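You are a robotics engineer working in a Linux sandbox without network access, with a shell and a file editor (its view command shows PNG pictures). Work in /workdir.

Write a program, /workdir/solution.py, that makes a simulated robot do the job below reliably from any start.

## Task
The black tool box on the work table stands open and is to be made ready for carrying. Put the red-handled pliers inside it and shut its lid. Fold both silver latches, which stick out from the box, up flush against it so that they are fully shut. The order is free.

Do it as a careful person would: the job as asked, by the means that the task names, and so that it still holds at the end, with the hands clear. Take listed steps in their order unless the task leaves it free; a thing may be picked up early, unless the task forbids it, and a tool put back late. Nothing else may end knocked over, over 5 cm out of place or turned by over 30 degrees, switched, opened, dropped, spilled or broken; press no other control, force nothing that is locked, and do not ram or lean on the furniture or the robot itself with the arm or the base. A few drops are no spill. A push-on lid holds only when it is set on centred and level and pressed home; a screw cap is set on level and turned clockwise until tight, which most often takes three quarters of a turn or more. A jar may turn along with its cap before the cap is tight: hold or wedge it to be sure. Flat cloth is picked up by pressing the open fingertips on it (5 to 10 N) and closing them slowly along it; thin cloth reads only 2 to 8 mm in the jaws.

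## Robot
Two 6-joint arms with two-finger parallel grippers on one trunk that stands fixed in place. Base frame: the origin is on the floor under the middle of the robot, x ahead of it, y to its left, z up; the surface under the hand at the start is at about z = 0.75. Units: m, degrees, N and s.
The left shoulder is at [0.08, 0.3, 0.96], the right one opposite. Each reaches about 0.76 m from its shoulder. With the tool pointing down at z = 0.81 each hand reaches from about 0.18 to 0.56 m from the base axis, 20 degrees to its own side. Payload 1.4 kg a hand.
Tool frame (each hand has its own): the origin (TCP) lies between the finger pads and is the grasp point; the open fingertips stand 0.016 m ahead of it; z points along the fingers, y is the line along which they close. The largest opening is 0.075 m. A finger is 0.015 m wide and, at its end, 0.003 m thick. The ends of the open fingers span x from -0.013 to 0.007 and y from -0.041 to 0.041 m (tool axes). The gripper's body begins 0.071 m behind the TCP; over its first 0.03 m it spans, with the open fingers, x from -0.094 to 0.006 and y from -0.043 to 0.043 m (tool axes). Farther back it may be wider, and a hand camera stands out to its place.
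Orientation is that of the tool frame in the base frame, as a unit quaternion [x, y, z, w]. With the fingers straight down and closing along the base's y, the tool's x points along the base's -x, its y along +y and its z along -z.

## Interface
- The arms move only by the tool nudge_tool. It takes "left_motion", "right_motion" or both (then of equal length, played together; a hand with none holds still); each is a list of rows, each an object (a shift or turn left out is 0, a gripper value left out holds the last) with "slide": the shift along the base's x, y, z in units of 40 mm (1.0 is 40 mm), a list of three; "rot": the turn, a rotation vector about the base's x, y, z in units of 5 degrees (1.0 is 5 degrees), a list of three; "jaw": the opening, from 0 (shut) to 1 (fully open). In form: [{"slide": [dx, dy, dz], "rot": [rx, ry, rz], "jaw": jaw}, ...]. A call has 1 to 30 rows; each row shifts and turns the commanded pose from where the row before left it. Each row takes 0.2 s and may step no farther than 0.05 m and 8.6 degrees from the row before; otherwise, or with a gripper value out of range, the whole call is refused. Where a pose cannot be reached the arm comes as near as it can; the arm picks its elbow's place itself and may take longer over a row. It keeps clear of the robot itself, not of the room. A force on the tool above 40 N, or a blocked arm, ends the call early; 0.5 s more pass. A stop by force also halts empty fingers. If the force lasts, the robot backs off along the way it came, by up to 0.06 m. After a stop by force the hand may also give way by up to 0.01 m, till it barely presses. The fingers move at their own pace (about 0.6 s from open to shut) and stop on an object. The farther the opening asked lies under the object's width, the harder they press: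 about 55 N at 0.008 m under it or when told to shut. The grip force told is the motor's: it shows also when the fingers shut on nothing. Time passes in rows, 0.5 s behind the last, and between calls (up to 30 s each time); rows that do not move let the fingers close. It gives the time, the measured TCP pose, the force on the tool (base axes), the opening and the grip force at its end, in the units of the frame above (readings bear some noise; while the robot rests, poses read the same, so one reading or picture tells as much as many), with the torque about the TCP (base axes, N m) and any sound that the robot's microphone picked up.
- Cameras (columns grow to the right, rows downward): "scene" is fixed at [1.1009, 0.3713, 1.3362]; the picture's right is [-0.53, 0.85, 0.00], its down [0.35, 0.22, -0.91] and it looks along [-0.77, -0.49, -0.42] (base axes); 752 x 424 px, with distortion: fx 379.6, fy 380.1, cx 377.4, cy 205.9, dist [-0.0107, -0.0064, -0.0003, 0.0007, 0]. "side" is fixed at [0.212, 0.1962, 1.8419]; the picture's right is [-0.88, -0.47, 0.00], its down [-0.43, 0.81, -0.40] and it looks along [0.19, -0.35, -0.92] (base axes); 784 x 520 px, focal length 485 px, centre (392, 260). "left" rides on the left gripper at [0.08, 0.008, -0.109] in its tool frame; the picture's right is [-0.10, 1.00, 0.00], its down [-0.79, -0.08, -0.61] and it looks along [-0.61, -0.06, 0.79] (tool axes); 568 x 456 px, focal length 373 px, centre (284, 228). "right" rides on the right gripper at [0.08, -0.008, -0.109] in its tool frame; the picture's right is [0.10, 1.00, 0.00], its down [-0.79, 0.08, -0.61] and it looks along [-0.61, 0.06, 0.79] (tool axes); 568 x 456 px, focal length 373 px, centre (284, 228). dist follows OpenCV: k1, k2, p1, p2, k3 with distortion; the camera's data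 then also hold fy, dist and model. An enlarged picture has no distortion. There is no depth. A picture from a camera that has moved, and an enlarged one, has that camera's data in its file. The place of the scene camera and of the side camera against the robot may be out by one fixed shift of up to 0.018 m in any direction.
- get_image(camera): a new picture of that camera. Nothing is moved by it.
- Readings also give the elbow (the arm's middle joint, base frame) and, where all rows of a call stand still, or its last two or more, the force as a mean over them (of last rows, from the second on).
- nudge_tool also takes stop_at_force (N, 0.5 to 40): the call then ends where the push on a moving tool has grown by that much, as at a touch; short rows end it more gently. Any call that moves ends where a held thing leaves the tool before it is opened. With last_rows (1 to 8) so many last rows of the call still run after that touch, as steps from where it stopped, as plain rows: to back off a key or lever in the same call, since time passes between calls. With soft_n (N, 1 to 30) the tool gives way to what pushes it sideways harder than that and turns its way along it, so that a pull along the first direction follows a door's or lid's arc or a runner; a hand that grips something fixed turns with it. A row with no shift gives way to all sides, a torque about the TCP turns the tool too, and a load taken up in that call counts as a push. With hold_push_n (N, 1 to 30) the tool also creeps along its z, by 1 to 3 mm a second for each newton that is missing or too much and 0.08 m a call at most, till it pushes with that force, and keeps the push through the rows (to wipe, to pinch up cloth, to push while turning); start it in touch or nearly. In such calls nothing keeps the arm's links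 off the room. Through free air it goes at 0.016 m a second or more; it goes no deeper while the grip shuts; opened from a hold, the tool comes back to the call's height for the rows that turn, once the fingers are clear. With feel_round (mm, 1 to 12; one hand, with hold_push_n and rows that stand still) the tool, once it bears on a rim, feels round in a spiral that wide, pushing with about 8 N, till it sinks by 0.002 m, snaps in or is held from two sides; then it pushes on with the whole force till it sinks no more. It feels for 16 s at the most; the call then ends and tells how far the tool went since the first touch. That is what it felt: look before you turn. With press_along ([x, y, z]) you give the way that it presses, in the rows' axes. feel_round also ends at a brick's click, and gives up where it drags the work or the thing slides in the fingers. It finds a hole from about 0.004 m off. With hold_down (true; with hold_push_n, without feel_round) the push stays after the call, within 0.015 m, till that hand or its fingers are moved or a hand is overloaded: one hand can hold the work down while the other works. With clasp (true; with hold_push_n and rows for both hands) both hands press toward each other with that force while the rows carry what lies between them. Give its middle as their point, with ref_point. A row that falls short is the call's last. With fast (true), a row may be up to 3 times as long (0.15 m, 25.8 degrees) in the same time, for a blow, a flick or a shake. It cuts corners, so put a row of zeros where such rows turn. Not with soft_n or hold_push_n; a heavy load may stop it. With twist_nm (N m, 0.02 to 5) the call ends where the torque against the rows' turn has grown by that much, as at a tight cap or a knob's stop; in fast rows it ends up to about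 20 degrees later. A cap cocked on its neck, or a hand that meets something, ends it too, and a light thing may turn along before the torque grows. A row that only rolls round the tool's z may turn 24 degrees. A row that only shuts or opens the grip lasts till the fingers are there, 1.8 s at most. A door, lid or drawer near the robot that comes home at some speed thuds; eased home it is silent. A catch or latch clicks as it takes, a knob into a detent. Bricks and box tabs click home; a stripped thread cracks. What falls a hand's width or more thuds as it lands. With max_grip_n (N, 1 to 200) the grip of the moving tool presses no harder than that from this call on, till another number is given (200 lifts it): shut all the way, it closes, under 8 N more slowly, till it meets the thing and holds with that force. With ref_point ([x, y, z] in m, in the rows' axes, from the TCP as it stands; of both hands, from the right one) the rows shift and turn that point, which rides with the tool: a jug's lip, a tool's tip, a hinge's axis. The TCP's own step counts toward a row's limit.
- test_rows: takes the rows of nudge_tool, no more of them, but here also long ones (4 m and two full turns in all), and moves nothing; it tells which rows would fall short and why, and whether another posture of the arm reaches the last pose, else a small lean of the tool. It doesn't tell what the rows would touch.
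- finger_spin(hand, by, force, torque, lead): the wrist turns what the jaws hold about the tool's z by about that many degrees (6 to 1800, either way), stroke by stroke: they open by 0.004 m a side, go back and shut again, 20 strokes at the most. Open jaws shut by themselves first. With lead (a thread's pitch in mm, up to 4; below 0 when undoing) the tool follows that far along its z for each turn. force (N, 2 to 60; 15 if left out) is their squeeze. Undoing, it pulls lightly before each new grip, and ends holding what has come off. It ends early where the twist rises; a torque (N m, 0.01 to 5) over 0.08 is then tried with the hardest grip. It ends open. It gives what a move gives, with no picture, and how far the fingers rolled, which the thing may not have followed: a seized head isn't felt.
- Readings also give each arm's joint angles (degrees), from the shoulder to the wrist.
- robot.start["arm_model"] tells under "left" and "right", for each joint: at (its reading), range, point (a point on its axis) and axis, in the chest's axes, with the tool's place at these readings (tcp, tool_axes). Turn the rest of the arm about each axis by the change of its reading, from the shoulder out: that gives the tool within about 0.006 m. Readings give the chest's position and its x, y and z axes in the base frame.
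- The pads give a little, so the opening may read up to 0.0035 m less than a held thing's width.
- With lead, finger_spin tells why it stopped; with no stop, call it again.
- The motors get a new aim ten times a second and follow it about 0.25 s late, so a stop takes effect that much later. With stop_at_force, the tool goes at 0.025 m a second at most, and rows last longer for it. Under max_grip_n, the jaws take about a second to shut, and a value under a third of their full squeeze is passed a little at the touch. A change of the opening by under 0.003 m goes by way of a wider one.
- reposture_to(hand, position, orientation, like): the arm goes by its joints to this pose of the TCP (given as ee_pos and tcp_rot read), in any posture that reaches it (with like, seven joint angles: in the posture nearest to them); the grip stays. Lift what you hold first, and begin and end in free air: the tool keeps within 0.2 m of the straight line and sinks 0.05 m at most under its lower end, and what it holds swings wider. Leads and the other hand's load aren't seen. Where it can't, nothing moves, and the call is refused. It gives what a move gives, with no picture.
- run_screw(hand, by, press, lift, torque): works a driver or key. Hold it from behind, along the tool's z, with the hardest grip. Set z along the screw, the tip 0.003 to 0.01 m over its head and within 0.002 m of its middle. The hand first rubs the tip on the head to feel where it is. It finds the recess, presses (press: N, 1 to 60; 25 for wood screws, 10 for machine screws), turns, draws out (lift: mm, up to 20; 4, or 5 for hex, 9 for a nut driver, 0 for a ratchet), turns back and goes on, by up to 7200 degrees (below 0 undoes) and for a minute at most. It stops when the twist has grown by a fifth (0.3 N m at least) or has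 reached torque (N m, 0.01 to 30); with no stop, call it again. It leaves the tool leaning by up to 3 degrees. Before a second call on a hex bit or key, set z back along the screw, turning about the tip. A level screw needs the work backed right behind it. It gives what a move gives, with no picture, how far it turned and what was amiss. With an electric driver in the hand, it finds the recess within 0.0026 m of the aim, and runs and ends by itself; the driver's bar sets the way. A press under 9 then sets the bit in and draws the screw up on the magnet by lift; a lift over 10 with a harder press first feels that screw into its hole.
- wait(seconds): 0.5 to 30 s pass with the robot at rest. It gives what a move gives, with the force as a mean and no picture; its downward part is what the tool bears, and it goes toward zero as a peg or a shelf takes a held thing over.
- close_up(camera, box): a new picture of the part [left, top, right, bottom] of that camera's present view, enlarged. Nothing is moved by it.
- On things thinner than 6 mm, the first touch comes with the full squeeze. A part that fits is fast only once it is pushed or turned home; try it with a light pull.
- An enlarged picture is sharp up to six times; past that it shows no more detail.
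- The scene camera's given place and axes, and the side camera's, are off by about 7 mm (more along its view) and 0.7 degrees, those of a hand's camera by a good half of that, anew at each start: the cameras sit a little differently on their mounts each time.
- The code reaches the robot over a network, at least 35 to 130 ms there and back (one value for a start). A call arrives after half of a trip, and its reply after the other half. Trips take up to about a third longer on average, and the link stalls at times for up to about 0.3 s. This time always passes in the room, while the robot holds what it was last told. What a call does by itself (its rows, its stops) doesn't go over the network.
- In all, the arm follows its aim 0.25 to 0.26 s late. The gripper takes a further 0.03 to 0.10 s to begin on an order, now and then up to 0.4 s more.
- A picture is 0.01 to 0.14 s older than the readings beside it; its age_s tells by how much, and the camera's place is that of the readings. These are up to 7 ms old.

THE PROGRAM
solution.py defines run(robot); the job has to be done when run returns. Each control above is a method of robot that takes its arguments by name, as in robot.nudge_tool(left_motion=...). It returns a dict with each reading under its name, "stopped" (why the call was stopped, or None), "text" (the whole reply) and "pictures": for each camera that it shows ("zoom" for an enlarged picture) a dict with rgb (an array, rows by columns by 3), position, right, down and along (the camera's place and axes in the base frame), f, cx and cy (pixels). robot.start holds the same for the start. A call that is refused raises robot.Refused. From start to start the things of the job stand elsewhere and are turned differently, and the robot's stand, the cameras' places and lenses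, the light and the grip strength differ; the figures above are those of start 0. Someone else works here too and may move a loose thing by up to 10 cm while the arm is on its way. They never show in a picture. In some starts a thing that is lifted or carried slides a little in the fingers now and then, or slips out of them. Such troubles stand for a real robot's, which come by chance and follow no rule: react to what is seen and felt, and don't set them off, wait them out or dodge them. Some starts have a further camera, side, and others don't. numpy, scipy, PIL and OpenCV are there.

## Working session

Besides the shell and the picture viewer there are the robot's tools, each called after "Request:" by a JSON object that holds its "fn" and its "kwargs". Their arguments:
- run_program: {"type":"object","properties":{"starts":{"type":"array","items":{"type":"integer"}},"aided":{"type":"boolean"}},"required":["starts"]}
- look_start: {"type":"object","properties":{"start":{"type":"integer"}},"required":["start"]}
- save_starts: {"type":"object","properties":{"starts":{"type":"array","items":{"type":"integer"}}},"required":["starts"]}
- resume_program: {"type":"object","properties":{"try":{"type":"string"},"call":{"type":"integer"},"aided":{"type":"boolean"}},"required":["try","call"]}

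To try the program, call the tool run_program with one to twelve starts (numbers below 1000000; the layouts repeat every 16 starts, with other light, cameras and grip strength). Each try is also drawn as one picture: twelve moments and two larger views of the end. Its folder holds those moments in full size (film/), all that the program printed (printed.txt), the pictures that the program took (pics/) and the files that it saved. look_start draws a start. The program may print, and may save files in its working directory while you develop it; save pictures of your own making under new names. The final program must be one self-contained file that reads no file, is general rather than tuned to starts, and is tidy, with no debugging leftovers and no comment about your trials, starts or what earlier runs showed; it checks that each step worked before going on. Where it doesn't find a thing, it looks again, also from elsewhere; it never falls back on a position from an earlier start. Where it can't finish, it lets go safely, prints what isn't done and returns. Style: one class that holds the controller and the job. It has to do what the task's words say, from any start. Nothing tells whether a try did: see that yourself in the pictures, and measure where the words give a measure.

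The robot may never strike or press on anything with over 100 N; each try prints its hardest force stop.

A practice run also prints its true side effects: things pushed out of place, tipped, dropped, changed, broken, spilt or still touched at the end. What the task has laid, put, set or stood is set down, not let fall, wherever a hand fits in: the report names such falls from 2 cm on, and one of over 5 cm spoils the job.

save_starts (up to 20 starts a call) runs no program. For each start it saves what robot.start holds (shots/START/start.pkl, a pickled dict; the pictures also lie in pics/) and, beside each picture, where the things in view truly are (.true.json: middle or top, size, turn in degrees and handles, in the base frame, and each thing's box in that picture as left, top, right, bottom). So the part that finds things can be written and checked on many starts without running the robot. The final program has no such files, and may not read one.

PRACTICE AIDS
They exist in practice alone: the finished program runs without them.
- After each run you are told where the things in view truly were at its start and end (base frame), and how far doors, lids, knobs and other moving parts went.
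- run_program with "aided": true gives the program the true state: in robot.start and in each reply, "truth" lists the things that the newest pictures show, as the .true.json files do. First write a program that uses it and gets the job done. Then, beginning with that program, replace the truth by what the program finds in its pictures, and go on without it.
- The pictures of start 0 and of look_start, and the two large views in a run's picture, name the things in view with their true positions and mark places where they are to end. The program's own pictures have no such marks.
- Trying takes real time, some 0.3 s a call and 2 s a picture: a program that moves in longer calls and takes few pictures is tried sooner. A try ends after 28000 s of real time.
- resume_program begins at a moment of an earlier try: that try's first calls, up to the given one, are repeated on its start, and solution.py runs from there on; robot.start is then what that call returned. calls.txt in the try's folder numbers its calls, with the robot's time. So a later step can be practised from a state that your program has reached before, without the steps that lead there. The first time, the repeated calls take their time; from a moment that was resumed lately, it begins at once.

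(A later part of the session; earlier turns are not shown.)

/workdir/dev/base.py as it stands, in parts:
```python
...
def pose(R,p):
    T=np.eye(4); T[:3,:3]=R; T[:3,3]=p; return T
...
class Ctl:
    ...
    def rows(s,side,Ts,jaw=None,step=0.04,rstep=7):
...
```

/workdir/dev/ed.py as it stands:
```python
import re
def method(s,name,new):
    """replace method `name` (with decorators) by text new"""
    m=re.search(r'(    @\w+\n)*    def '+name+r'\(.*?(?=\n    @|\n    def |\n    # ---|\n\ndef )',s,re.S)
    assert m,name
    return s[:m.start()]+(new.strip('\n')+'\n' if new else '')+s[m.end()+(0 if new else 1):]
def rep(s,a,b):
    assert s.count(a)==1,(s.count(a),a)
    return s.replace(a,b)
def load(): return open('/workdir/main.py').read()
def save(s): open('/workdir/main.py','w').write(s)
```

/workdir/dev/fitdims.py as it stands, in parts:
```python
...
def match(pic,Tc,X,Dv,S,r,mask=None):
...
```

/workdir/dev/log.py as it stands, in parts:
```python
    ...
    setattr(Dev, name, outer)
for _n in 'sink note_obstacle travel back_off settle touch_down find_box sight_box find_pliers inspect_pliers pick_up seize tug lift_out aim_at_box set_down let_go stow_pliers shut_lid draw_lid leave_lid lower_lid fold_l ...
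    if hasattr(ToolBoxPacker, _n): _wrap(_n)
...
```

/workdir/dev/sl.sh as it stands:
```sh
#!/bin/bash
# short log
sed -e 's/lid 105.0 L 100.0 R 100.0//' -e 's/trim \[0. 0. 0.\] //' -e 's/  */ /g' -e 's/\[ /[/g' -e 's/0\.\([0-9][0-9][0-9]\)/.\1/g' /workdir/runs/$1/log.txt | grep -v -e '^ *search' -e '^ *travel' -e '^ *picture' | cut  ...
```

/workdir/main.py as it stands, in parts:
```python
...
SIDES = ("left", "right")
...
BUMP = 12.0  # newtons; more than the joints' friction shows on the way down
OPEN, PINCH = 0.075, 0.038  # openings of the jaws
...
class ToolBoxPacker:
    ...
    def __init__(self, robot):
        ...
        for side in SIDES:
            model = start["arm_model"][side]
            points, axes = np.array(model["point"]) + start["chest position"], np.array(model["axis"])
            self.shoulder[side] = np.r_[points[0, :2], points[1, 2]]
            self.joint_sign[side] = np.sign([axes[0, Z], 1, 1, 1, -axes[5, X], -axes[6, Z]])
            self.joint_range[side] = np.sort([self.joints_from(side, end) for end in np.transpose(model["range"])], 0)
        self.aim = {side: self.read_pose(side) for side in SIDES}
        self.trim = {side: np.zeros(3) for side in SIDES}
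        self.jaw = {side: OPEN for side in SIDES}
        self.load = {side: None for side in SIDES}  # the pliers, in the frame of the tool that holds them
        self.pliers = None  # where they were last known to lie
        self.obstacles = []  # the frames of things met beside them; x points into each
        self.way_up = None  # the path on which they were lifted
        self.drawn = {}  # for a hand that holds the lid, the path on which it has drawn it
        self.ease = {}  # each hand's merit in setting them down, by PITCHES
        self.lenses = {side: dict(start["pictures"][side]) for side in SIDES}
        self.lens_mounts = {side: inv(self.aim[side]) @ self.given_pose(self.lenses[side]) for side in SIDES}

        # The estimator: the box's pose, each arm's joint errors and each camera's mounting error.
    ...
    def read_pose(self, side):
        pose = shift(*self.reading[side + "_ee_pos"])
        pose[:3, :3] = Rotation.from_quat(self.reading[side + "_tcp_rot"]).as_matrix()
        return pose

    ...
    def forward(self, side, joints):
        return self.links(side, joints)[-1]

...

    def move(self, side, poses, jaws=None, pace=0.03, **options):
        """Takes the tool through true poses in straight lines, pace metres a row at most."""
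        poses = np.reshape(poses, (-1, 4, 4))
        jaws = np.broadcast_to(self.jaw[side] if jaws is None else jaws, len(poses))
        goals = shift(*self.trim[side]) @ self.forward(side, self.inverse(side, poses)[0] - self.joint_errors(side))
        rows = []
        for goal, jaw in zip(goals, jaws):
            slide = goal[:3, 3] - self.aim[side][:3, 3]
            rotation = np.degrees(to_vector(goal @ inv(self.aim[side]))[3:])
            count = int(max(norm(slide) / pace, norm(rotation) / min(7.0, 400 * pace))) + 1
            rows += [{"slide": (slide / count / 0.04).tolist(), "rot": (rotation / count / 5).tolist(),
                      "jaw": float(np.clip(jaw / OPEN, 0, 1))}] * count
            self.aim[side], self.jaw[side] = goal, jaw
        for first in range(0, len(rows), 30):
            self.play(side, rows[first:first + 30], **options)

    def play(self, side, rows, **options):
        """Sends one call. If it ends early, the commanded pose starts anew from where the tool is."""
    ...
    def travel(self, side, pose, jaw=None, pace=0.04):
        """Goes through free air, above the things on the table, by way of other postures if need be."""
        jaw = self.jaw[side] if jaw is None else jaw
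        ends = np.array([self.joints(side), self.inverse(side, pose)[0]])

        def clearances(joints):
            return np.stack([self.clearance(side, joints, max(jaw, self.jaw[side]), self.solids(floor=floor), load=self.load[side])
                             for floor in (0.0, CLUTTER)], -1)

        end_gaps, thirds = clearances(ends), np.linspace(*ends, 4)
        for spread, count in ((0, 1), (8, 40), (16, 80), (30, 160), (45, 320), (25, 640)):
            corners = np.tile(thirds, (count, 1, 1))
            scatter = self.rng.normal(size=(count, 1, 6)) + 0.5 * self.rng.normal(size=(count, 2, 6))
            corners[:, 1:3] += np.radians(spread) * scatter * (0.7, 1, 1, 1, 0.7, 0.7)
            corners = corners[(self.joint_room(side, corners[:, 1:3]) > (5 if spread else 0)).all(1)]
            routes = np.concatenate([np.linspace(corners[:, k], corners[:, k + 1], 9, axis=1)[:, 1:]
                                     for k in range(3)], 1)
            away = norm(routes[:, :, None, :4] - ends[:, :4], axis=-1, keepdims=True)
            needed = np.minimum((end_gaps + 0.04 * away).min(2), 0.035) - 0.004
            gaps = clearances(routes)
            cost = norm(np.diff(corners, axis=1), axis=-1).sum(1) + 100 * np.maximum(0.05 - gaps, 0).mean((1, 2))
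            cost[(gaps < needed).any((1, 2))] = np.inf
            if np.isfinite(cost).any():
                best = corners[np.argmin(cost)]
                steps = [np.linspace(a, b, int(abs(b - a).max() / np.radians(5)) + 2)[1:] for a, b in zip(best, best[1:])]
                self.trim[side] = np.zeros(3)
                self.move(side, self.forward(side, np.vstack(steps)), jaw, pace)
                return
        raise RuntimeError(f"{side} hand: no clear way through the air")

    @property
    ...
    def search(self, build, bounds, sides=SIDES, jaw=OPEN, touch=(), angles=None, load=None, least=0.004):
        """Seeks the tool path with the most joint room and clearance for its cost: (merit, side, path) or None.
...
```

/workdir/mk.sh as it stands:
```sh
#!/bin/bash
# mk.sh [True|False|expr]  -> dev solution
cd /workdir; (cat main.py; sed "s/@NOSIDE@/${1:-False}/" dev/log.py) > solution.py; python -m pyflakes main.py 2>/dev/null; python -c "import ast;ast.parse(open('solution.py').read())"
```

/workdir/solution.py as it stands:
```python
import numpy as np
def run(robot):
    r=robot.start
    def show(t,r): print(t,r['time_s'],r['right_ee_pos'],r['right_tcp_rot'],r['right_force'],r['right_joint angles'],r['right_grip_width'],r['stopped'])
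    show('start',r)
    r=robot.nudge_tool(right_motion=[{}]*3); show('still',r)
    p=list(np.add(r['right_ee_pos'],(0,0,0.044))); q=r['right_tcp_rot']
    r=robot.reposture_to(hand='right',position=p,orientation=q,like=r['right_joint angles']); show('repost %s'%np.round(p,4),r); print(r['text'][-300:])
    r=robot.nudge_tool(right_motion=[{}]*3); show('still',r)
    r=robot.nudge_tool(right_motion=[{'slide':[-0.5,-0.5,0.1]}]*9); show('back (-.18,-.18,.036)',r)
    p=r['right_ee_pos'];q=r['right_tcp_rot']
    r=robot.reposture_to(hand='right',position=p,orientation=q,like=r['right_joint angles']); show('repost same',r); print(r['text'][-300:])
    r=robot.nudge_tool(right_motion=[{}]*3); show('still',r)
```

```bash
cd /workdir; grep -n "options" main.py; cat > dev/e18.py <<'E'
from ed import *
s=load()
s=rep(s,'''        self.jaw = {side: OPEN for side in SIDES}
''','''        self.jaw = {side: OPEN for side in SIDES}
        self.adrift = set()  # the hands whose commanded pose is known only roughly since a stop
''')
s=rep(s,"def move(self, side, poses, jaws=None, pace=0.03, **options):","def move(self, side, poses, jaws=None, pace=0.03):")
s=rep(s,"self.play(side, rows[first:first + 30], **options)","self.play(side, rows[first:first + 30], final=first + 30 >= len(rows))")
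s=method(s,'play','''    def play(self, side, rows, final=True, **options):
        """Sends one call. If it is stopped, the commanded pose starts anew from about where the tool is.

        An outstretched arm that merely hangs below the end of its move is reported as blocked; that is no mishap.
        """
        try:
            self.reading = self.robot.nudge_tool(**{side + "_motion": rows}, **options)
            trouble = self.reading["stopped"] or ("out of reach" in self.reading["text"] and "a pose is out of reach")
        except self.robot.Refused as refusal:
            trouble = f"a move was refused ({refusal})"
        if trouble:
            sagging = (final and "blocked" in trouble and f"row {len(rows)} " in trouble
                       and self.read_pose(side)[Z, 3] < self.aim[side][Z, 3] and norm(self.reading[side + "_force"]) < BUMP)
            self.aim[side], self.trim[side] = self.read_pose(side), np.zeros(3)
            self.adrift.add(side)
            if not sagging:
                raise RuntimeError(f"{side} hand: {trouble}")

    def restate_aim(self, side):
        """Commands the aim outright, in free air, so that the next rows count from a known pose."""
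        aim = self.aim[side]
        try:
            self.reading = self.robot.reposture_to(
                hand=side, position=aim[:3, 3].tolist(), orientation=Rotation.from_matrix(aim[:3, :3]).as_quat().tolist(),
                like=self.reading[side + "_joint angles"])
        except self.robot.Refused:
            return
        if self.reading["stopped"]:
            self.aim[side] = self.read_pose(side)
        else:
            self.adrift.remove(side)
''')
s=rep(s,'''                self.move(side, self.forward(side, np.vstack(steps)), jaw, pace)
''','''                self.move(side, self.forward(side, np.vstack(steps)), jaw, pace)
                if side in self.adrift and self.load[side] is None:
                    self.restate_aim(side)
''')
save(s)
E
cd dev; python e18.py; sed -i "s/for _n in 'sink /for _n in 'restate_aim sink /" log.py; cd ..; ./mk.sh False; sed -n 392,432p main.py
```

```text
388:    def move(self, side, poses, jaws=None, pace=0.03, **options):
402:            self.play(side, rows[first:first + 30], **options)
404:    def play(self, side, rows, **options):
407:            self.reading = self.robot.nudge_tool(**{side + "_motion": rows}, **options)
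946:                        options={"initial_simplex": guess + 3 * np.eye(5, 4), "xatol": 0.2, "fatol": 1}).x
        jaws = np.broadcast_to(self.jaw[side] if jaws is None else jaws, len(poses))
        goals = shift(*self.trim[side]) @ self.forward(side, self.inverse(side, poses)[0] - self.joint_errors(side))
        rows = []
        for goal, jaw in zip(goals, jaws):
            slide = goal[:3, 3] - self.aim[side][:3, 3]
            rotation = np.degrees(to_vector(goal @ inv(self.aim[side]))[3:])
            count = int(max(norm(slide) / pace, norm(rotation) / min(7.0, 400 * pace))) + 1
            rows += [{"slide": (slide / count / 0.04).tolist(), "rot": (rotation / count / 5).tolist(),
                      "jaw": float(np.clip(jaw / OPEN, 0, 1))}] * count
            self.aim[side], self.jaw[side] = goal, jaw
        for first in range(0, len(rows), 30):
            self.play(side, rows[first:first + 30], final=first + 30 >= len(rows))

    def play(self, side, rows, final=True, **options):
        """Sends one call. If it is stopped, the commanded pose starts anew from about where the tool is.

        An outstretched arm that merely hangs below the end of its move is reported as blocked; that is no mishap.
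        """
        try:
            self.reading = self.robot.nudge_tool(**{side + "_motion": rows}, **options)
            trouble = self.reading["stopped"] or ("out of reach" in self.reading["text"] and "a pose is out of reach")
        except self.robot.Refused as refusal:
            trouble = f"a move was refused ({refusal})"
        if trouble:
            sagging = (final and "blocked" in trouble and f"row {len(rows)} " in trouble
                       and self.read_pose(side)[Z, 3] < self.aim[side][Z, 3] and norm(self.reading[side + "_force"]) < BUMP)
            self.aim[side], self.trim[side] = self.read_pose(side), np.zeros(3)
            self.adrift.add(side)
            if not sagging:
                raise RuntimeError(f"{side} hand: {trouble}")

    def restate_aim(self, side):
        """Commands the aim outright, in free air, so that the next rows count from a known pose."""
        aim = self.aim[side]
        try:
            self.reading = self.robot.reposture_to(
                hand=side, position=aim[:3, 3].tolist(), orientation=Rotation.from_matrix(aim[:3, :3]).as_quat().tolist(),
                like=self.reading[side + "_joint angles"])
        except self.robot.Refused:
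            return
        if self.reading["stopped"]:
```

```bash
cd /workdir; dev/sl.sh 020_start216 230 | awk '/shut_lid/{p=1} p{print}' | grep -v "observe\|angle" | cut -c1-190 | head -90
```

```text
shut_lid []
 aim_at_box ['right']
 l t161.8 n15 tip [-.556 0.05 .231] err [1. -2. -0.] [-0.6 -0.1 -0.3] F [4.5, 2.9, 3.7] T [-0.06, 0.05, -0.03] w .075 | box [.656, .033, 0.82] pl [.682, .004, .768] -126.0 tilt 1
 sight_box ['right']
 r t167.4 n24 tip [.009 -.269 .205] err [3. 2. 1.] [-0.4 -1. -0.5] F [1.3, -1.9, 2.8] T [0.0, 0.06, 0.03] w .0692 | box [.656, .033, 0.82] pl [.682, .004, .768] -126.0 tilt 1
 r t171.3 n9 tip [.177 -0.23 0.29 ] err [-2. 5. 0.] [0.3 -0. 0.3] F [-8.0, 2.5, 0.2] T [-0.02, -0.02, 0.01] w .075 | box [.656, .033, 0.82] pl [.682, .004, .768] -126.0 tilt 1
 settle ['right']
 r t172.1 n1 tip [.181 -.233 .291] err [-2. 5. 2.] [0.2 -0.2 -0.2] trim [1. -4. -0.] F [-4.6, 1.9, 0.5] T [0.04, -0.02, 0.0] w .075 | box [.656, .033, 0.82] pl [.682, .004, .768] -126.0 tilt
 r t172.8 n1 tip [.182 -.232 .289] err [-1. 5. 1.] [0.3 0. -0.2] trim [2. -5. -2.] F [-3.8, 1.7, -0.6] T [0.02, 0.03, 0.0] w .075 | box [.656, .033, 0.82] pl [.682, .004, .768] -126.0 tilt 1
 r t174.8 n7 tip [.184 -.157 .292] err [-2. 2. 4.] [0.5 -0.3 -0. ] trim [2. -5. -2.] F [-8.9, 0.5, -0.6] T [0.05, -0.06, 0.09] w .075 | box [.656, .033, 0.82] pl [.682, .004, .768] -126.0 ti
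 lower_lid ['right']
 r t179.2 n19 tip [-.013 -.152 .246] err [-2. 5. -17.] [-0.3 2.7 1. ] F [4.3, 2.8, -2.2] T [0.0, 0.09, -0.04] w .075 | lid 37.0 L 100.0 R 100.0 box [.656, .033, 0.82] pl [.682, .004, .768] -
 r t184.4 n23 tip [-.075 -.161 .157] err [-0. 1. 0.] [-0.1 0.5 0.7] F [-5.7, -4.8, 6.1] T [-0.22, 0.34, 0.02] w .0749 | lid 2.1 L 100.0 R 100.0 box [.656, .035, .819] pl [.682, .004, .768] -
 r t188.8 n19 tip [-.074 -.233 .151] err [2. 3. -6.] [-0.3 0.5 0. ] F [1.8, 1.7, -3.8] T [-0.01, 0.05, -0.04] w .075 ['heard: thud'] | lid -0.0 L 100.0 R 100.0 box [.655, .035, .819] pl [.68
 find_box []
 check_part ['right', 1]
 back_off ['right']
 r t194.4 n4 tip [-.072 -0.26 .174] err [4. 4. -1.] [0.5 -0.1 -0.1] F [3.9, 1.5, -6.0] T [0.06, -0.09, 0.0] w .075 | lid -0.0 L 100.0 R 100.0 box [.655, .035, .819] pl [.682, .004, .768] -12
 sight_box ['right']
 r t200.3 n24 tip [-.122 -.351 .201] err [2. 4. -5.] [-0.4 0.3 0.6] F [-1.7, -1.0, -3.3] T [0.09, -0.03, 0.07] w .075 | lid -0.0 L 100.0 R 100.0 box [.655, .035, .819] pl [.682, .004, .768] 
shut_lid []
fold_latch [3]
 aim_at_box ['left']
 r t211.0 n18 tip [.092 -.601 .244] err [2. 2. -4.] [-0.8 -0.2 0.3] F [-1.4, 2.0, -2.5] T [-0.1, -0.02, 0.03] w .075 | lid -0.0 L 100.0 R 100.0 box [.655, .035, .819] pl [.682, .004, .768] -
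 sight_box ['left']
 l t216.7 n24 tip [-.207 -.157 .179] err [1. 2. 1.] [0.2 -0.7 0.3] F [1.6, 2.1, 2.8] T [0.05, 0.03, 0.0] w .075 | lid -0.0 L 100.0 R 100.0 box [.655, .035, .819] pl [.682, .004, .768] -126.0
 l t219.2 n3 tip [-0.2 -.112 .163] err [-1. -2. 3.] [0.2 -0.5 -0.7] F [-0.7, -0.6, 3.2] T [0.01, 0.05, -0.04] w 0.0 | lid -0.0 L 100.0 R 100.0 box [.655, .035, .819] pl [.682, .004, .768] -1
 l t221.0 n6 tip [-.192 -0.11 .052] err [-2. 1. 2.] [0.3 -0.2 -0.6] F [-2.2, 1.4, 5.5] T [0.02, 0.05, -0.07] w 0.0 | lid -0.0 L 100.0 R 100.0 box [.655, .035, .819] pl [.682, .004, .768] -12
 settle ['left']
 l t221.8 n1 tip [-0.19 -0.11 .049] err [-1. 1. 1.] [0.4 -0.1 -0.5] trim [1. -1. -2.] F [-0.7, 1.2, 2.8] T [0.01, 0.04, -0.07] w 0.0 | lid -0.0 L 100.0 R 100.0 box [.655, .035, .819] pl [.68
 l t225.9 n18 tip [-0.14 -.109 .115] err [-2. 4. -9.] [0.6 0.7 -0.1] trim [1. -1. -2.] F [0.1, 0.8, -3.7] T [0.04, -0.09, -0.08] w 0.0 | lid -0.0 L 100.0 R 41.0 box [.655, .035, .819] pl [.6
 settle ['left']
 l t226.7 n1 tip [-.137 -.109 .126] err [-2. 4. -6.] [0.4 0.3 -0.2] trim [2. -4. 7.] F [-0.8, 1.0, -2.9] T [0.01, -0.12, -0.06] w 0.0 | lid -0.0 L 100.0 R 41.0 box [.655, .035, .819] pl [.68
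 l t227.4 n1 tip [-.132 -0.11 .131] err [-1. 3. -1.] [0.2 -0.3 -0.3] trim [2. -4. 7.] F [-1.2, 1.1, 0.2] T [0.0, -0.08, -0.03] w 0.0 | lid -0.0 L 100.0 R 41.0 box [.655, .035, .819] pl [.682
 l t228.2 n1 tip [-.127 -0.11 .135] err [-2. 3. 3.] [0.2 -0.7 -0.3] trim [2. -4. 7.] F [-4.2, 2.5, 1.7] T [-0.01, -0.1, -0.05] w 0.0 | lid -0.0 L 100.0 R 41.0 box [.655, .035, .819] pl [.682
 l t229.0 n1 tip [-.123 -.109 .133] err [-1. 3. 2.] [0.1 -0.6 -0.3] trim [2. -4. 7.] F [-5.0, 2.4, 2.6] T [0.0, -0.1, 0.0] w 0.0 | lid -0.0 L 100.0 R 41.0 box [.655, .035, .819] pl [.682, .0
 l t229.7 n1 tip [-.117 -.109 .133] err [-0. 3. 2.] [0.1 -0.6 -0.2] trim [2. -4. 7.] F [-3.4, 2.1, 1.6] T [0.0, -0.09, -0.06] w 0.0 | lid -0.0 L 100.0 R 41.0 box [.655, .035, .819] pl [.682,
 l t230.5 n1 tip [-.113 -.109 .132] err [-0. 2. 2.] [0.2 -0.6 -0.3] trim [2. -4. 7.] F [-4.7, 3.2, 2.3] T [-0.01, -0.1, -0.05] w 0.0 | lid -0.0 L 100.0 R 41.0 box [.655, .035, .819] pl [.682
 l t231.3 n1 tip [-.109 -.109 .132] err [-1. 3. 2.] [0.1 -0.6 -0.2] trim [2. -4. 7.] F [-5.2, 3.6, 2.9] T [-0.04, -0.17, -0.09] w 0.0 | lid -0.0 L 100.0 R 41.0 box [.655, .035, .819] pl [.68
 l t233.0 n6 tip [-.174 -.109 .166] err [3. 0. -1.] [-0.2 -0. 0.2] trim [2. -4. 7.] F [5.1, -2.6, -3.8] T [-0.09, -0.08, 0.09] w 0.0 | lid -0.0 L 100.0 R 41.0 box [.655, .035, .819] pl [.682
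 check_part ['left', 3]
 back_off ['left']
 sight_box ['left']
 l t238.8 n24 tip [-0.28 -.178 .272] err [0. -0. -6.] [0.2 0.9 0.1] F [1.5, 0.5, -2.5] T [-0.14, 0.02, -0.04] w 0.0 | lid -0.0 L 100.0 R 41.0 box [.655, .035, .819] pl [.682, .004, .768] -12
fold_latch [3]
 aim_at_box ['left']
 sight_box ['left']
 l t250.3 n21 tip [-.229 -.164 .167] err [0. -0. -4.] [0.9 -0. 0.1] F [0.5, -2.1, -0.1] T [0.08, 0.03, 0.03] w 0.0 | lid -0.0 L 100.0 R 41.0 box [.655, .035, .819] pl [.682, .004, .768] -126
 l t253.4 n6 tip [-.204 -.111 .157] err [-3. 2. -3.] [0.5 -0.1 0. ] F [-4.0, -0.8, 1.1] T [0.06, -0.02, 0.04] w 0.0 | lid -0.0 L 100.0 R 41.0 box [.655, .035, .819] pl [.682, .004, .768] -12
 l t255.2 n6 tip [-.193 -.109 0.05 ] err [-1. 3. 0.] [0.1 -0.2 -0.1] F [-1.3, 0.8, 3.9] T [0.05, 0.1, -0.04] w 0.0 | lid -0.0 L 100.0 R 41.0 box [.655, .035, .819] pl [.682, .004, .768] -126
 settle ['left']
 l t255.9 n1 tip [-.191 -.109 .049] err [-1. 3. -0.] [0.1 -0.1 -0.1] trim [1. -2. -0.] F [-1.1, 1.5, 1.3] T [-0.01, -0.01, -0.02] w 0.0 | lid -0.0 L 100.0 R 41.0 box [.655, .035, .819] pl [.
 l t260.1 n18 tip [-0.14 -0.11 .115] err [-2. 4. -10.] [0.7 0.9 -0.1] trim [1. -2. -0.] F [-0.9, 1.1, -3.3] T [-0.01, -0.07, -0.05] w 0.0 | lid -0.0 L 100.0 R 37.5 box [.655, .035, .819] pl 
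 settle ['left']
 l t260.9 n1 tip [-.137 -.109 .128] err [-1. 4. -6.] [0.5 0.2 -0.1] trim [2. -4. 8.] F [1.3, 0.5, -3.5] T [-0.03, -0.12, -0.07] w 0.0 | lid -0.0 L 100.0 R 35.7 box [.655, .035, .819] pl [.68
 l t261.6 n1 tip [-.131 -.108 .133] err [-0. 4. -1.] [0.3 -0.4 -0.2] trim [2. -4. 8.] F [-1.0, 0.3, -1.0] T [0.01, -0.09, -0.05] w 0.0 | lid -0.0 L 100.0 R 35.7 box [.655, .035, .819] pl [.6
 l t262.4 n1 tip [-.126 -.109 .136] err [-0. 3. 3.] [0.1 -1. -0.2] trim [2. -4. 8.] F [-3.7, 1.2, 2.0] T [0.01, -0.09, -0.04] w 0.0 | lid -0.0 L 100.0 R 35.7 box [.655, .035, .819] pl [.682,
 l t263.2 n1 tip [-.123 -.109 .135] err [-1. 4. 2.] [0.2 -0.8 -0.2] trim [2. -4. 8.] F [-3.2, 2.1, 0.8] T [-0.01, -0.1, -0.06] w 0.0 | lid -0.0 L 100.0 R 35.7 box [.655, .035, .819] pl [.682
 l t263.9 n1 tip [-.118 -0.11 .134] err [-2. 2. 2.] [0.3 -0.9 -0.2] trim [2. -4. 8.] F [-3.3, 2.0, 2.0] T [-0.03, -0.08, -0.05] w 0.0 | lid -0.0 L 100.0 R 35.7 box [.655, .035, .819] pl [.68
 l t264.7 n1 tip [-.114 -0.11 .133] err [-2. 2. 2.] [0.4 -0.7 -0.1] trim [2. -4. 8.] F [-3.8, 1.8, 0.3] T [0.01, -0.08, -0.07] w 0.0 | lid -0.0 L 100.0 R 35.7 box [.655, .035, .819] pl [.682
 l t265.5 n1 tip [-0.11 -.111 .133] err [-3. 3. 2.] [0.4 -0.7 -0.1] trim [2. -4. 8.] F [-4.5, 2.9, 3.3] T [0.01, -0.03, -0.03] w 0.0 | lid -0.0 L 100.0 R 35.7 box [.655, .035, .819] pl [.682
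 l t267.2 n6 tip [-.175 -.109 .167] err [2. 1. -1.] [-0.1 -0.2 0.3] trim [2. -4. 8.] F [4.2, -1.6, -2.1] T [-0.01, 0.0, 0.11] w 0.0 | lid -0.0 L 100.0 R 35.7 box [.655, .035, .819] pl [.682,
 check_part ['left', 3]
 back_off ['left']
 sight_box ['left']
 l t271.8 n18 tip [-.331 -.086 .224] err [-2. -1. -5.] [-0.3 0.5 -0.4] F [0.6, -1.1, -1.9] T [-0.06, -0.04, -0.01] w 0.0 | lid -0.0 L 100.0 R 35.7 box [.655, .035, .819] pl [.682, .004, .768
fold_latch [3]
 aim_at_box ['left']
 sight_box ['left']
 l t282.9 n18 tip [-.239 -.155 0.18 ] err [1. 2. 2.] [0.4 -0.4 0.3] F [-2.2, 0.4, 3.1] T [0.12, 0.07, 0.04] w 0.0 | lid -0.0 L 100.0 R 35.7 box [.655, .035, .819] pl [.682, .004, .768] -126.
 l t286.1 n6 tip [-.202 -.111 .158] err [-2. 1. -2.] [0.5 -0.2 0.1] F [-3.9, 0.1, 1.6] T [0.06, 0.01, 0.02] w 0.0 | lid -0.0 L 100.0 R 35.7 box [.655, .035, .819] pl [.682, .004, .768] -126.
 l t287.8 n6 tip [-.193 -.111 .051] err [-3. 2. 1.] [0.3 -0.2 -0.1] F [-1.6, 0.8, 3.2] T [0.02, 0.11, 0.01] w 0.0 | lid -0.0 L 100.0 R 35.7 box [.655, .035, .819] pl [.682, .004, .768] -126.
 settle ['left']
 l t288.6 n1 tip [-0.19 -0.11 .051] err [-3. 1. 2.] [0.1 -0.3 -0.2] trim [2. -1. -1.] F [-1.9, 1.1, -0.3] T [0.02, -0.09, -0.08] w 0.0 | lid -0.0 L 100.0 R 35.7 box [.655, .035, .819] pl [.6
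 l t292.8 n18 tip [-0.14 -.111 .119] err [-4. 3. -6.] [0.4 0.6 -0.5] trim [2. -1. -1.] F [-0.4, 1.5, -2.7] T [-0.03, -0.09, -0.06] w 0.0 | lid -0.0 L 100.0 R 35.7 box [.655, .035, .819] pl [
 settle ['left']
 l t293.6 n1 tip [-.137 -0.11 .125] err [-3. 3. -6.] [0.5 0.4 -0.5] trim [4. -3. 5.] F [0.9, 0.7, -5.5] T [0.0, -0.1, -0.05] w 0.0 | lid -0.0 L 100.0 R 35.7 box [.655, .035, .819] pl [.682, 
 l t294.4 n1 tip [-.131 -.109 .129] err [-2. 3. -1.] [0.2 -0.2 -0.4] trim [4. -3. 5.] F [-1.5, 2.0, -1.7] T [-0.05, -0.09, -0.05] w 0.0 | lid -0.0 L 100.0 R 35.7 box [.655, .035, .819] pl [.
 l t295.1 n1 tip [-.126 -.109 .133] err [-2. 2. 3.] [0. -0.8 -0.4] trim [4. -3. 5.] F [-2.8, 2.1, 0.4] T [-0.03, -0.1, -0.06] w 0.0 | lid -0.0 L 100.0 R 35.7 box [.655, .035, .819] pl [.682,
 l t295.9 n1 tip [-.122 -.109 .132] err [-2. 2. 3.] [0.1 -0.6 -0.5] trim [4. -3. 5.] F [-3.4, 1.7, 1.7] T [-0.04, -0.12, -0.06] w 0.0 | lid -0.0 L 100.0 R 35.7 box [.655, .035, .819] pl [.68
 l t296.7 n1 tip [-.118 -.108 .132] err [-1. 3. 3.] [0.1 -0.8 -0.4] trim [4. -3. 5.] F [-3.8, 2.5, 2.1] T [0.01, -0.03, -0.08] w 0.0 | lid -0.0 L 100.0 R 35.7 box [.655, .035, .819] pl [.682
 l t297.4 n1 tip [-.113 -.108 .131] err [-1. 3. 3.] [0.1 -0.8 -0.4] trim [4. -3. 5.] F [-6.5, 2.2, 1.6] T [-0.02, -0.11, 0.0] w 0.0 | lid -0.0 L 100.0 R 35.7 box [.655, .035, .819] pl [.682,
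 l t298.2 n1 tip [-.109 -.107 .131] err [-1. 4. 4.] [0.1 -0.8 -0.4] trim [4. -3. 5.] F [-3.2, 2.0, 0.5] T [-0.03, -0.02, -0.08] w 0.0 | lid -0.0 L 100.0 R 35.7 box [.655, .035, .819] pl [.68
 l t300.0 n6 tip [-.173 -.106 .164] err [3. -0. -0.] [-0.3 -0.2 0.1] trim [4. -3. 5.] F [3.8, -1.1, -1.4] T [-0.05, -0.03, 0.06] w 0.0 | lid -0.0 L 100.0 R 35.7 box [.655, .035, .819] pl [.6
 check_part ['left', 3]
 back_off ['left']
 sight_box ['left']
 l t305.2 n21 tip [-0.32 -.216 .236] err [-2. 2. -6.] [-0. 0.5 0.1] F [0.4, 2.2, -4.1] T [-0.11, -0.04, 0.0] w 0.0 | lid -0.0 L 100.0 R 35.7 box [.655, .035, .819] pl [.682, .004, .768] -126
fold_latch [3]
 aim_at_box ['left']
```

```bash
cd /workdir; cat > dev/t24.py <<'E'
import re,glob,sys
for f in sorted(glob.glob('/workdir/runs/'+(sys.argv[1] if len(sys.argv)>1 else '0[12]?')+'_*/log.txt')):
    L=open(f).read().split('\n')
    for i,l in enumerate(L):
        if l.startswith('fold_latch'):
            part='L' if '2' in l else 'R';rows=[];on=False;s=''
            for m in L[i+1:]:
                if 'check_part' in m or m.startswith('fold_latch'): break
                if 'search' in m and not s: s=m.strip()[7:]
                if re.match(r'\s*[lr] t\d',m) and ' w 0.0 ' in m and '| lid' in m and len(m)-len(m.lstrip())<=4: rows.append(m)
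            out=[]
            for r in rows:
                t=[float(x) for x in re.search(r'tip \[([^\]]*)\]',r).group(1).split()]
                if t[2]<0.145 and t[2]>0.08 and t[0]>-0.16: out.append(f"{t[0]*1000:.0f},{t[2]*1000:.0f}:{float(re.search(part+r' (-?[0-9.]+)',r.split('|')[1]).group(1)):.0f}"+('*' if 'click' in r else ''))
            if rows: print(f[14:26].strip('/l'),part,rows[0].strip()[0],' '.join(out))
E
python dev/t24.py
```

```text
010_start0 R r -142,119:28 -137,124:18 -132,127:0*
010_start0 L l -138,114:39 -137,125:30 -133,129:23 -128,133:16 -123,137:0*
010_start2 R l -140,116:37 -137,124:29 -133,127:24 -128,130:17 -123,133:0*
010_start2 L l -140,111:47 -137,124:34 -133,126:29 -128,130:21 -123,133:15 -118,137:0*
011_start1 R l -141,116:36 -138,125:28 -132,128:20 -127,131:14 -123,131:0*
011_start1 L l -140,114:34 -138,123:25 -133,126:18 -128,131:0*
011_start4 R l -141,115:39 -138,124:30 -132,128:22 -128,132:16 -123,133:0*
011_start4 L l -140,111:41 -137,124:28 -132,129:20 -127,134:13 -122,139:0*
011_start6 R l -139,116:46 -138,124:40 -135,127:37 -129,132:28 -123,133:20 -119,133:16 -115,131:12 -111,130:0*
011_start6 L l -140,120:36 -137,126:30 -133,129:24 -128,130:19 -124,128:15 -120,128:11 -115,127:0*
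011_start7 R l -140,119:35 -138,125:29 -133,128:21 -128,130:15 -123,130:0*
011_start7 L l -139,115:44 -137,124:34 -133,126:29 -128,128:23 -124,130:17 -119,133:0*
012_start12 R l -138,114:36 -137,123:28 -132,127:20 -129,129:15 -124,131:0*
012_start12 L r -141,107:50 -138,121:36 -138,121:36 -138,122:35 -134,125:30 -129,129:22 -125,133:16 -119,139:0*
012_start3 R r -140,115:40 -136,121:32 -137,125:30 -132,128:22 -128,129:17 -124,128:11 -118,127:0*
012_start3 L l -138,113:48 -138,126:36 -134,129:30 -128,135:21 -123,137:14 -119,137:0*
012_start5 R l -139,117:32 -137,126:26 -132,129:18 -127,132:12 -122,133:0*
012_start5 L l -138,113:43 -137,123:33 -133,126:28 -128,130:20 -124,132:14 -119,135:0*
013_start102 R l -139,110:36 -137,123:23 -134,125:18 -128,126:0*
013_start102 L l -138,118:28 -137,125:22 -133,127:15 -129,127:0*
013_start104 R l -140,115:39 -138,124:30 -133,128:22 -128,132:14 -122,134:0*
013_start104 L l -141,108:42 -138,123:26 -132,127:17 -127,133:0*
013_start106 R l -140,117:36 -138,124:30 -132,129:21 -127,131:16 -123,131:11 -119,129:0*
013_start106 L l -140,115:44 -137,124:34 -133,127:28 -128,131:20 -124,134:15 -118,135:0*
013_start107 R l -139,118:30 -137,124:23 -134,127:16 -128,131:0*
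013_start107 L l -139,115:44 -137,124:34 -132,127:27 -129,130:21 -123,133:14 -117,134:0*
013_start109 R l -140,116:37 -138,125:29 -132,129:22 -127,133:15 -123,132:11 -118,131:0*
013_start109 L l -139,114:41 -138,124:33 -133,128:26 -128,132:20 -123,135:13 -119,135:0*
014_start105 R l -140,117:36 -138,124:28 -133,128:20 -129,131:14 -124,132:0*
014_start105 L l -140,113:45 -138,123:34 -133,126:26 -128,130:18 -123,134:11 -119,136:0*
015_start102 R r -139,115:37 -139,125:30 -134,127:24 -128,130:16 -124,133:0*
015_start102 L r -142,102:53 -139,120:30 -138,120:30 -138,120:30 -138,120:30 -135,125:22 -130,131:13 -123,141:0*
015_start108 R r -139,114:33 -138,123:26 -134,125:20 -129,127:12 -124,130:0*
015_start108 L r -142,103:45 -139,117:25 -139,119:24 -139,122:21 -138,124:20 -135,124:15 -127,133:0*
015_start110 R r -138,114:35 -137,122:28 -137,124:27 -133,128:20 -128,128:15 -124,128:0*
015_start110 L l -141,113:40 -138,124:28 -133,128:21 -128,132:13 -123,137:0*
015_start111 R l -141,116:39 -138,124:29 -132,129:20 -127,133:11 -122,134:0*
015_start111 L l -141,112:43 -138,123:30 -132,127:19 -128,131:11 -123,136:0*
019_start208 R r -136,116:31 -136,121:25 -136,126:23 -134,127:21 -131,128:16 -125,127:0*
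019_start208 L l -140,114:41 -137,126:36 -132,129:36 -127,134:36 -122,136:36 -118,135:36 -113,134:36 -109,134:36
019_start208 L l -139,116:36 -138,124:36 -133,127:36 -128,132:36 -124,134:36 -119,132:36 -115,132:36 -110,132:36
019_start208 L l -139,117:36 -137,125:36 -133,128:32 -128,132:25 -122,136:18 -118,133:14 -114,134:0*
019_start209 R l -139,117:36 -138,125:31 -131,131:20 -128,132:17 -123,132:11 -118,131:0*
019_start209 L l -139,113:47 -137,123:36 -132,126:29 -128,129:23 -123,132:16 -118,134:0*
019_start211 R r -138,114:29 -137,122:22 -136,126:19 -133,127:14 -128,128:0*
019_start211 L l -142,115:51 -137,124:39 -133,127:33 -128,131:25 -123,135:18 -118,137:12 -113,136:0*
019_start212 R l -141,117:39 -138,125:30 -133,130:22 -128,133:15 -123,132:0*
019_start212 L l -142,110:51 -139,123:36 -133,128:26 -129,131:19 -124,135:13 -119,139:0*
019_start213 R l -138,120:28 -137,124:25 -132,128:18 -126,133:0*
019_start213 L l -140,117:39 -138,120:36 -138,120:35 -138,121:35 -138,121:35 -134,124:28 -129,127:20 -124,130:13 -119,134:0*
019_start214 R r -138,113:42 -137,123:33 -133,125:28 -130,128:22 -125,131:15 -120,133:0*
019_start214 L r -141,102:56 -137,118:36 -137,124:31 -134,127:25 -128,136:15 -123,141:0*
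019_start215 R l -141,118:35 -138,125:28 -133,128:22 -128,130:16 -125,129:12 -120,127:0*
019_start215 L l -140,113:44 -138,124:34 -134,126:29 -130,128:24 -125,131:17 -119,133:0*
020_start210 R l -141,118:43 -138,124:36 -133,127:29 -128,130:22 -123,132:16 -119,131:10 -115,130:0*
020_start210 L l -140,113:49 -136,123:38 -133,126:32 -128,129:25 -124,131:21 -120,134:14 -114,135:0*
020_start216 R l -140,115:41 -137,126:41 -132,131:41 -127,135:41 -123,133:41 -117,133:41 -113,132:41 -109,132:41
020_start216 R l -140,115:38 -137,128:36 -131,133:36 -126,136:36 -123,135:36 -118,134:36 -114,133:36 -110,133:36
020_start216 R l -140,119:36 -137,125:36 -131,129:36 -126,133:36 -122,132:36 -118,132:36 -113,131:36 -109,131:36
020_start216 R l -139,119:36 -138,123:34 -135,126:30 -130,129:24 -125,130:18 -120,132:12 -115,130:0*
020_start216 L l -138,111:50 -137,125:43 -132,131:43 -128,134:43 -124,137:43 -119,139:43 -114,137:43 -110,137:43
020_start216 L l -139,112:43 -136,124:41 -133,127:37 -128,132:29 -124,135:23 -120,137:18 -115,139:11 -110,134:0*
020_start217 R l -139,118:27 -138,124:22 -133,128:14 -127,132:0*
020_start217 L l -140,115:44 -138,121:38 -137,125:35 -132,129:28 -129,132:22 -124,136:16 -118,138:0*
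020_start218 R l -140,118:27 -137,125:20 -133,127:14 -127,132:0*
020_start218 L l -138,115:40 -138,124:33 -133,127:27 -129,130:21 -123,134:14 -119,134:0*
020_start219 R l -139,120:31 -138,124:26 -133,128:19 -128,130:13 -124,129:0*
020_start219 L l -139,117:41 -137,124:34 -133,126:29 -129,129:22 -125,131:17 -120,131:9 -116,130:0*
```

```bash
cd /workdir && wc -l main.py && grep -n "def \|^class \|^[A-Z_]* = " main.py
```

```text
1487 main.py
18:SIDES = ("left", "right")
23:HINGE = (0.108, 0.0, 0.1195)
24:LATCH_PIVOTS = ((-0.1085, 0.11, 0.091), (-0.1085, -0.11, 0.091))
25:LATCH_PLATE = ((-0.0115, -0.021, -0.002), (-0.0085, 0.021, 0.052))  # from its pivot, when shut
27:PART_NAMES = ("body", "lid", "left latch", "right latch")
28:WIDE_OPEN = (0.0, 105.0, 100.0, 100.0)
29:HANDOVER = 60.0  # a lid that is out of reach is drawn to this angle by one hand, for the other to take
31:LATCH_TRACK = ((-0.2, 0.16), (-0.19, 0.05), (-0.14, 0.05), (-0.142, 0.11), (-0.137, 0.126), (-0.117, 0.123), (-0.18, 0.16))
34:HANDLE = ((-0.125, 0.0205), (-0.105, 0.021), (-0.087, 0.021), (-0.067, 0.019), (-0.047, 0.0168), (-0.036, 0.015))
35:STEEL = ((-0.026, 0.0125), (-0.01, 0.007), (0.0, 0.0), (0.016, -0.006), (0.036, -0.004))
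36:PLIERS_BALANCE = -0.052  # where they are carried
37:PLIERS_MIDDLE = 0.009  # above what they lie on
38:DANGLING = ((0, 0, -0.045), (0, 0, -0.085))  # from the tool, should they swing down in the fingers
39:HELD = 0.046  # the jaws' opening across both handles
40:PITCHES = (-30, -15, 0, 15, 30)  # of the tool along the pliers
43:TABLE = 0.75
44:CLUTTER = 0.09  # the hands travel higher than this above the table
45:OBSTACLE = (0.05, 0.12, CLUTTER / 2)  # the half size given to a thing that a hand has met there
46:BUMP = 12.0  # newtons; more than the joints' friction shows on the way down
50:TRUNK = (((-0.06, -0.44, 0.8), (0.17, 0.44, 0.87)), ((-0.05, -0.04, 0.87), (0.04, 0.04, 1.6)))
51:DOWN = np.diag([-1.0, 1.0, -1.0, 1.0])
52:FINGERTIP = np.array([(1, 0, 0, 0.003), (0, 1, 0, 0), (0, 0, 1, -0.016), (0, 0, 0, 1)])  # the tool, from its tips
54:FINGER_BALLS = np.array([
59:HAND_BALLS = np.array(
65:def other(side):
69:def turn(axis, degrees):
79:def shift(x=0.0, y=0.0, z=0.0):
87:def to_pose(vector):
95:def to_vector(pose):
100:def place(pose, points):
105:def grid(*values):
110:def distances(points, frame, half):
116:def leaning(heading, tilt, lean=0.0):
121:def best_of(plans):
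126:class Pliers(NamedTuple):
134:    def points(self, half=HANDLE + STEEL):
139:    def width(self, along):
144:    def moved(self, change):
148:    def middle(self):
152:    def likely(self):
156:    def sure(self):
160:class ToolBoxPacker:
165:    def __init__(self, robot):
205:    def joints_from(self, side, degrees):
209:    def read_joints(self, side):
212:    def read_pose(self, side):
217:    def joint_errors(self, side):
220:    def joints(self, side):
224:    def tool(self, side):
228:    def links(self, side, joints):
238:    def forward(self, side, joints):
241:    def inverse(self, side, pose):
259:    def joint_room(self, side, joints):
268:    def build_box_model(self):
303:    def part_pose(part, angle):
308:    def part_poses(self, angles):
311:    def edges(self, angles):
318:    def box_from(vector):
323:    def box(self):
327:    def table(self):
333:    def solids(self, angles=None, box=None, floor=0.0):
345:    def balls(self, side, joints, jaw):
357:    def arm_balls(self, side):
361:    def clearance(self, side, joints, jaw, solids, touch=(), load=None):
389:    def move(self, side, poses, jaws=None, pace=0.03):
405:    def play(self, side, rows, final=True, **options):
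423:    def restate_aim(self, side):
437:    def grip(self, side, opening, force=200):
443:    def release(self, side):
446:    def miss(self, side, pose):
450:    def settle(self, side, pose, within=0.002, most=0.02):
460:    def sink(self, side, pose):
469:    def touch_down(self, side, pose, depth, give):
481:    def travel(self, side, pose, jaw=None, pace=0.04):
486:        def clearances(joints):
514:    def free_hands(self):
517:    def rest_pose(self, side):
522:    def park(self, side):
526:    def back_off(self, side):
544:    def search(self, build, bounds, sides=SIDES, jaw=OPEN, touch=(), angles=None, load=None, least=0.004):
579:    def given_pose(picture):
585:    def take_picture(self, camera):
593:    def camera_pose(self, picture, state=None):
603:    def project(picture, points):
617:    def unblocked(points, eye, solids=((), (), ()), balls=None):
638:    def robot_balls(self):
642:    def viewpoint(self, side, points, groups, near=None, from_above=False):
681:    def edge_maps(picture, reach):
698:    def edge_support(self, picture, views, points, steps, reach):
708:    def edges_in_sight(self, picture, view, angles):
715:    def fit_box(self, picture, view, angles):
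738:            def misfit(change):
756:    def guesses_nearby(self, picture):
769:    def guesses_anywhere(self, picture, angles):
798:    def predict(self, picture, state):
800:        def view(values):
807:    def loosen(self, row, spread):
812:    def box_may_have_slid(self, distance):
815:    def fuse(self, picture, fit):
830:    def observe(self, picture, anywhere=False):
855:    def measure_angle(self, part, pictures):
868:    def find_box(self, lid_moved=False):
891:    def sight_box(self, side, before=None):
906:    def half_pattern(x, y):
908:        def beside(line):
918:    def plane_view(self, picture, plane, x, y):
931:    def match_pliers(self, picture, plane, half):
954:    def refine_match(self, maps, corner, cell, guess):
962:        def pliers(values):
965:        def sample(images, values):
976:    def spot_pliers(self, picture, near=None, raised=0.0):
986:    def in_box(self, pliers):
990:    def inspect_pliers(self, side, pliers, before=None):
1007:    def survey(self):
1031:    def nearer_hand(self, pliers):
1034:    def find_pliers(self):
1036:        def guesses():
1053:    def hold(pitch, lean=0.0, jaw=OPEN):
1058:    def plan_hold(self, side, jaw, places, half=0, ease=None):
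1063:        def build(along, pitch, lean, skew, flip, slant_x, slant_y):
1078:    def plan_grasp(self, sides):
1088:    def plan_tugging(self, sides):
1095:    def plan_setting_down(self, side, load):
1101:        def build(x, y, roll, tilt, lean, slant_x, slant_y, rearing):
1114:    def pick_up(self):
1143:    def seize(self, side, path, jaw):
1173:    def follow_pliers(self, seen, lengthwise=True):
1184:    def note_obstacle(self, side):
1197:    def tug(self, side):
1214:    def lift_out(self, side):
1216:        def build(x, y, slant_x, slant_y):
1228:    def holds(self, side):
1234:    def lying_below(self, side):
1240:    def set_down(self, side):
1258:    def let_go(self, side, pose):
1264:    def stow_pliers(self):
1278:    def lid_stages(self, angles):
1282:    def plan_lowering(self, angle, sides):
1290:        def build(spot, first_skew, last_skew, first_dip, last_dip, flip):
1308:    def plan_drawing(self, angle):
1313:        def build(end, x, first_dip, last_dip, flip):
1323:    def aim_at_box(self, side, path):
1333:    def shut_lid(self):
1352:    def draw_lid(self, side, path):
1361:    def leave_lid(self, side, put_back=False):
1373:    def lower_lid(self, side, path):
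1386:    def check_part(self, side, part):
1394:    def plan_folding(self, part):
1399:        def build(heading, tilt, roll):
1408:    def fold_latch(self, part):
1429:    def get_ready(self):
1437:    def draw_back(self, put_down=False):
1456:    def achieve(self, step, *arguments):
1473:    def run(self):
1486:def run(robot):
```

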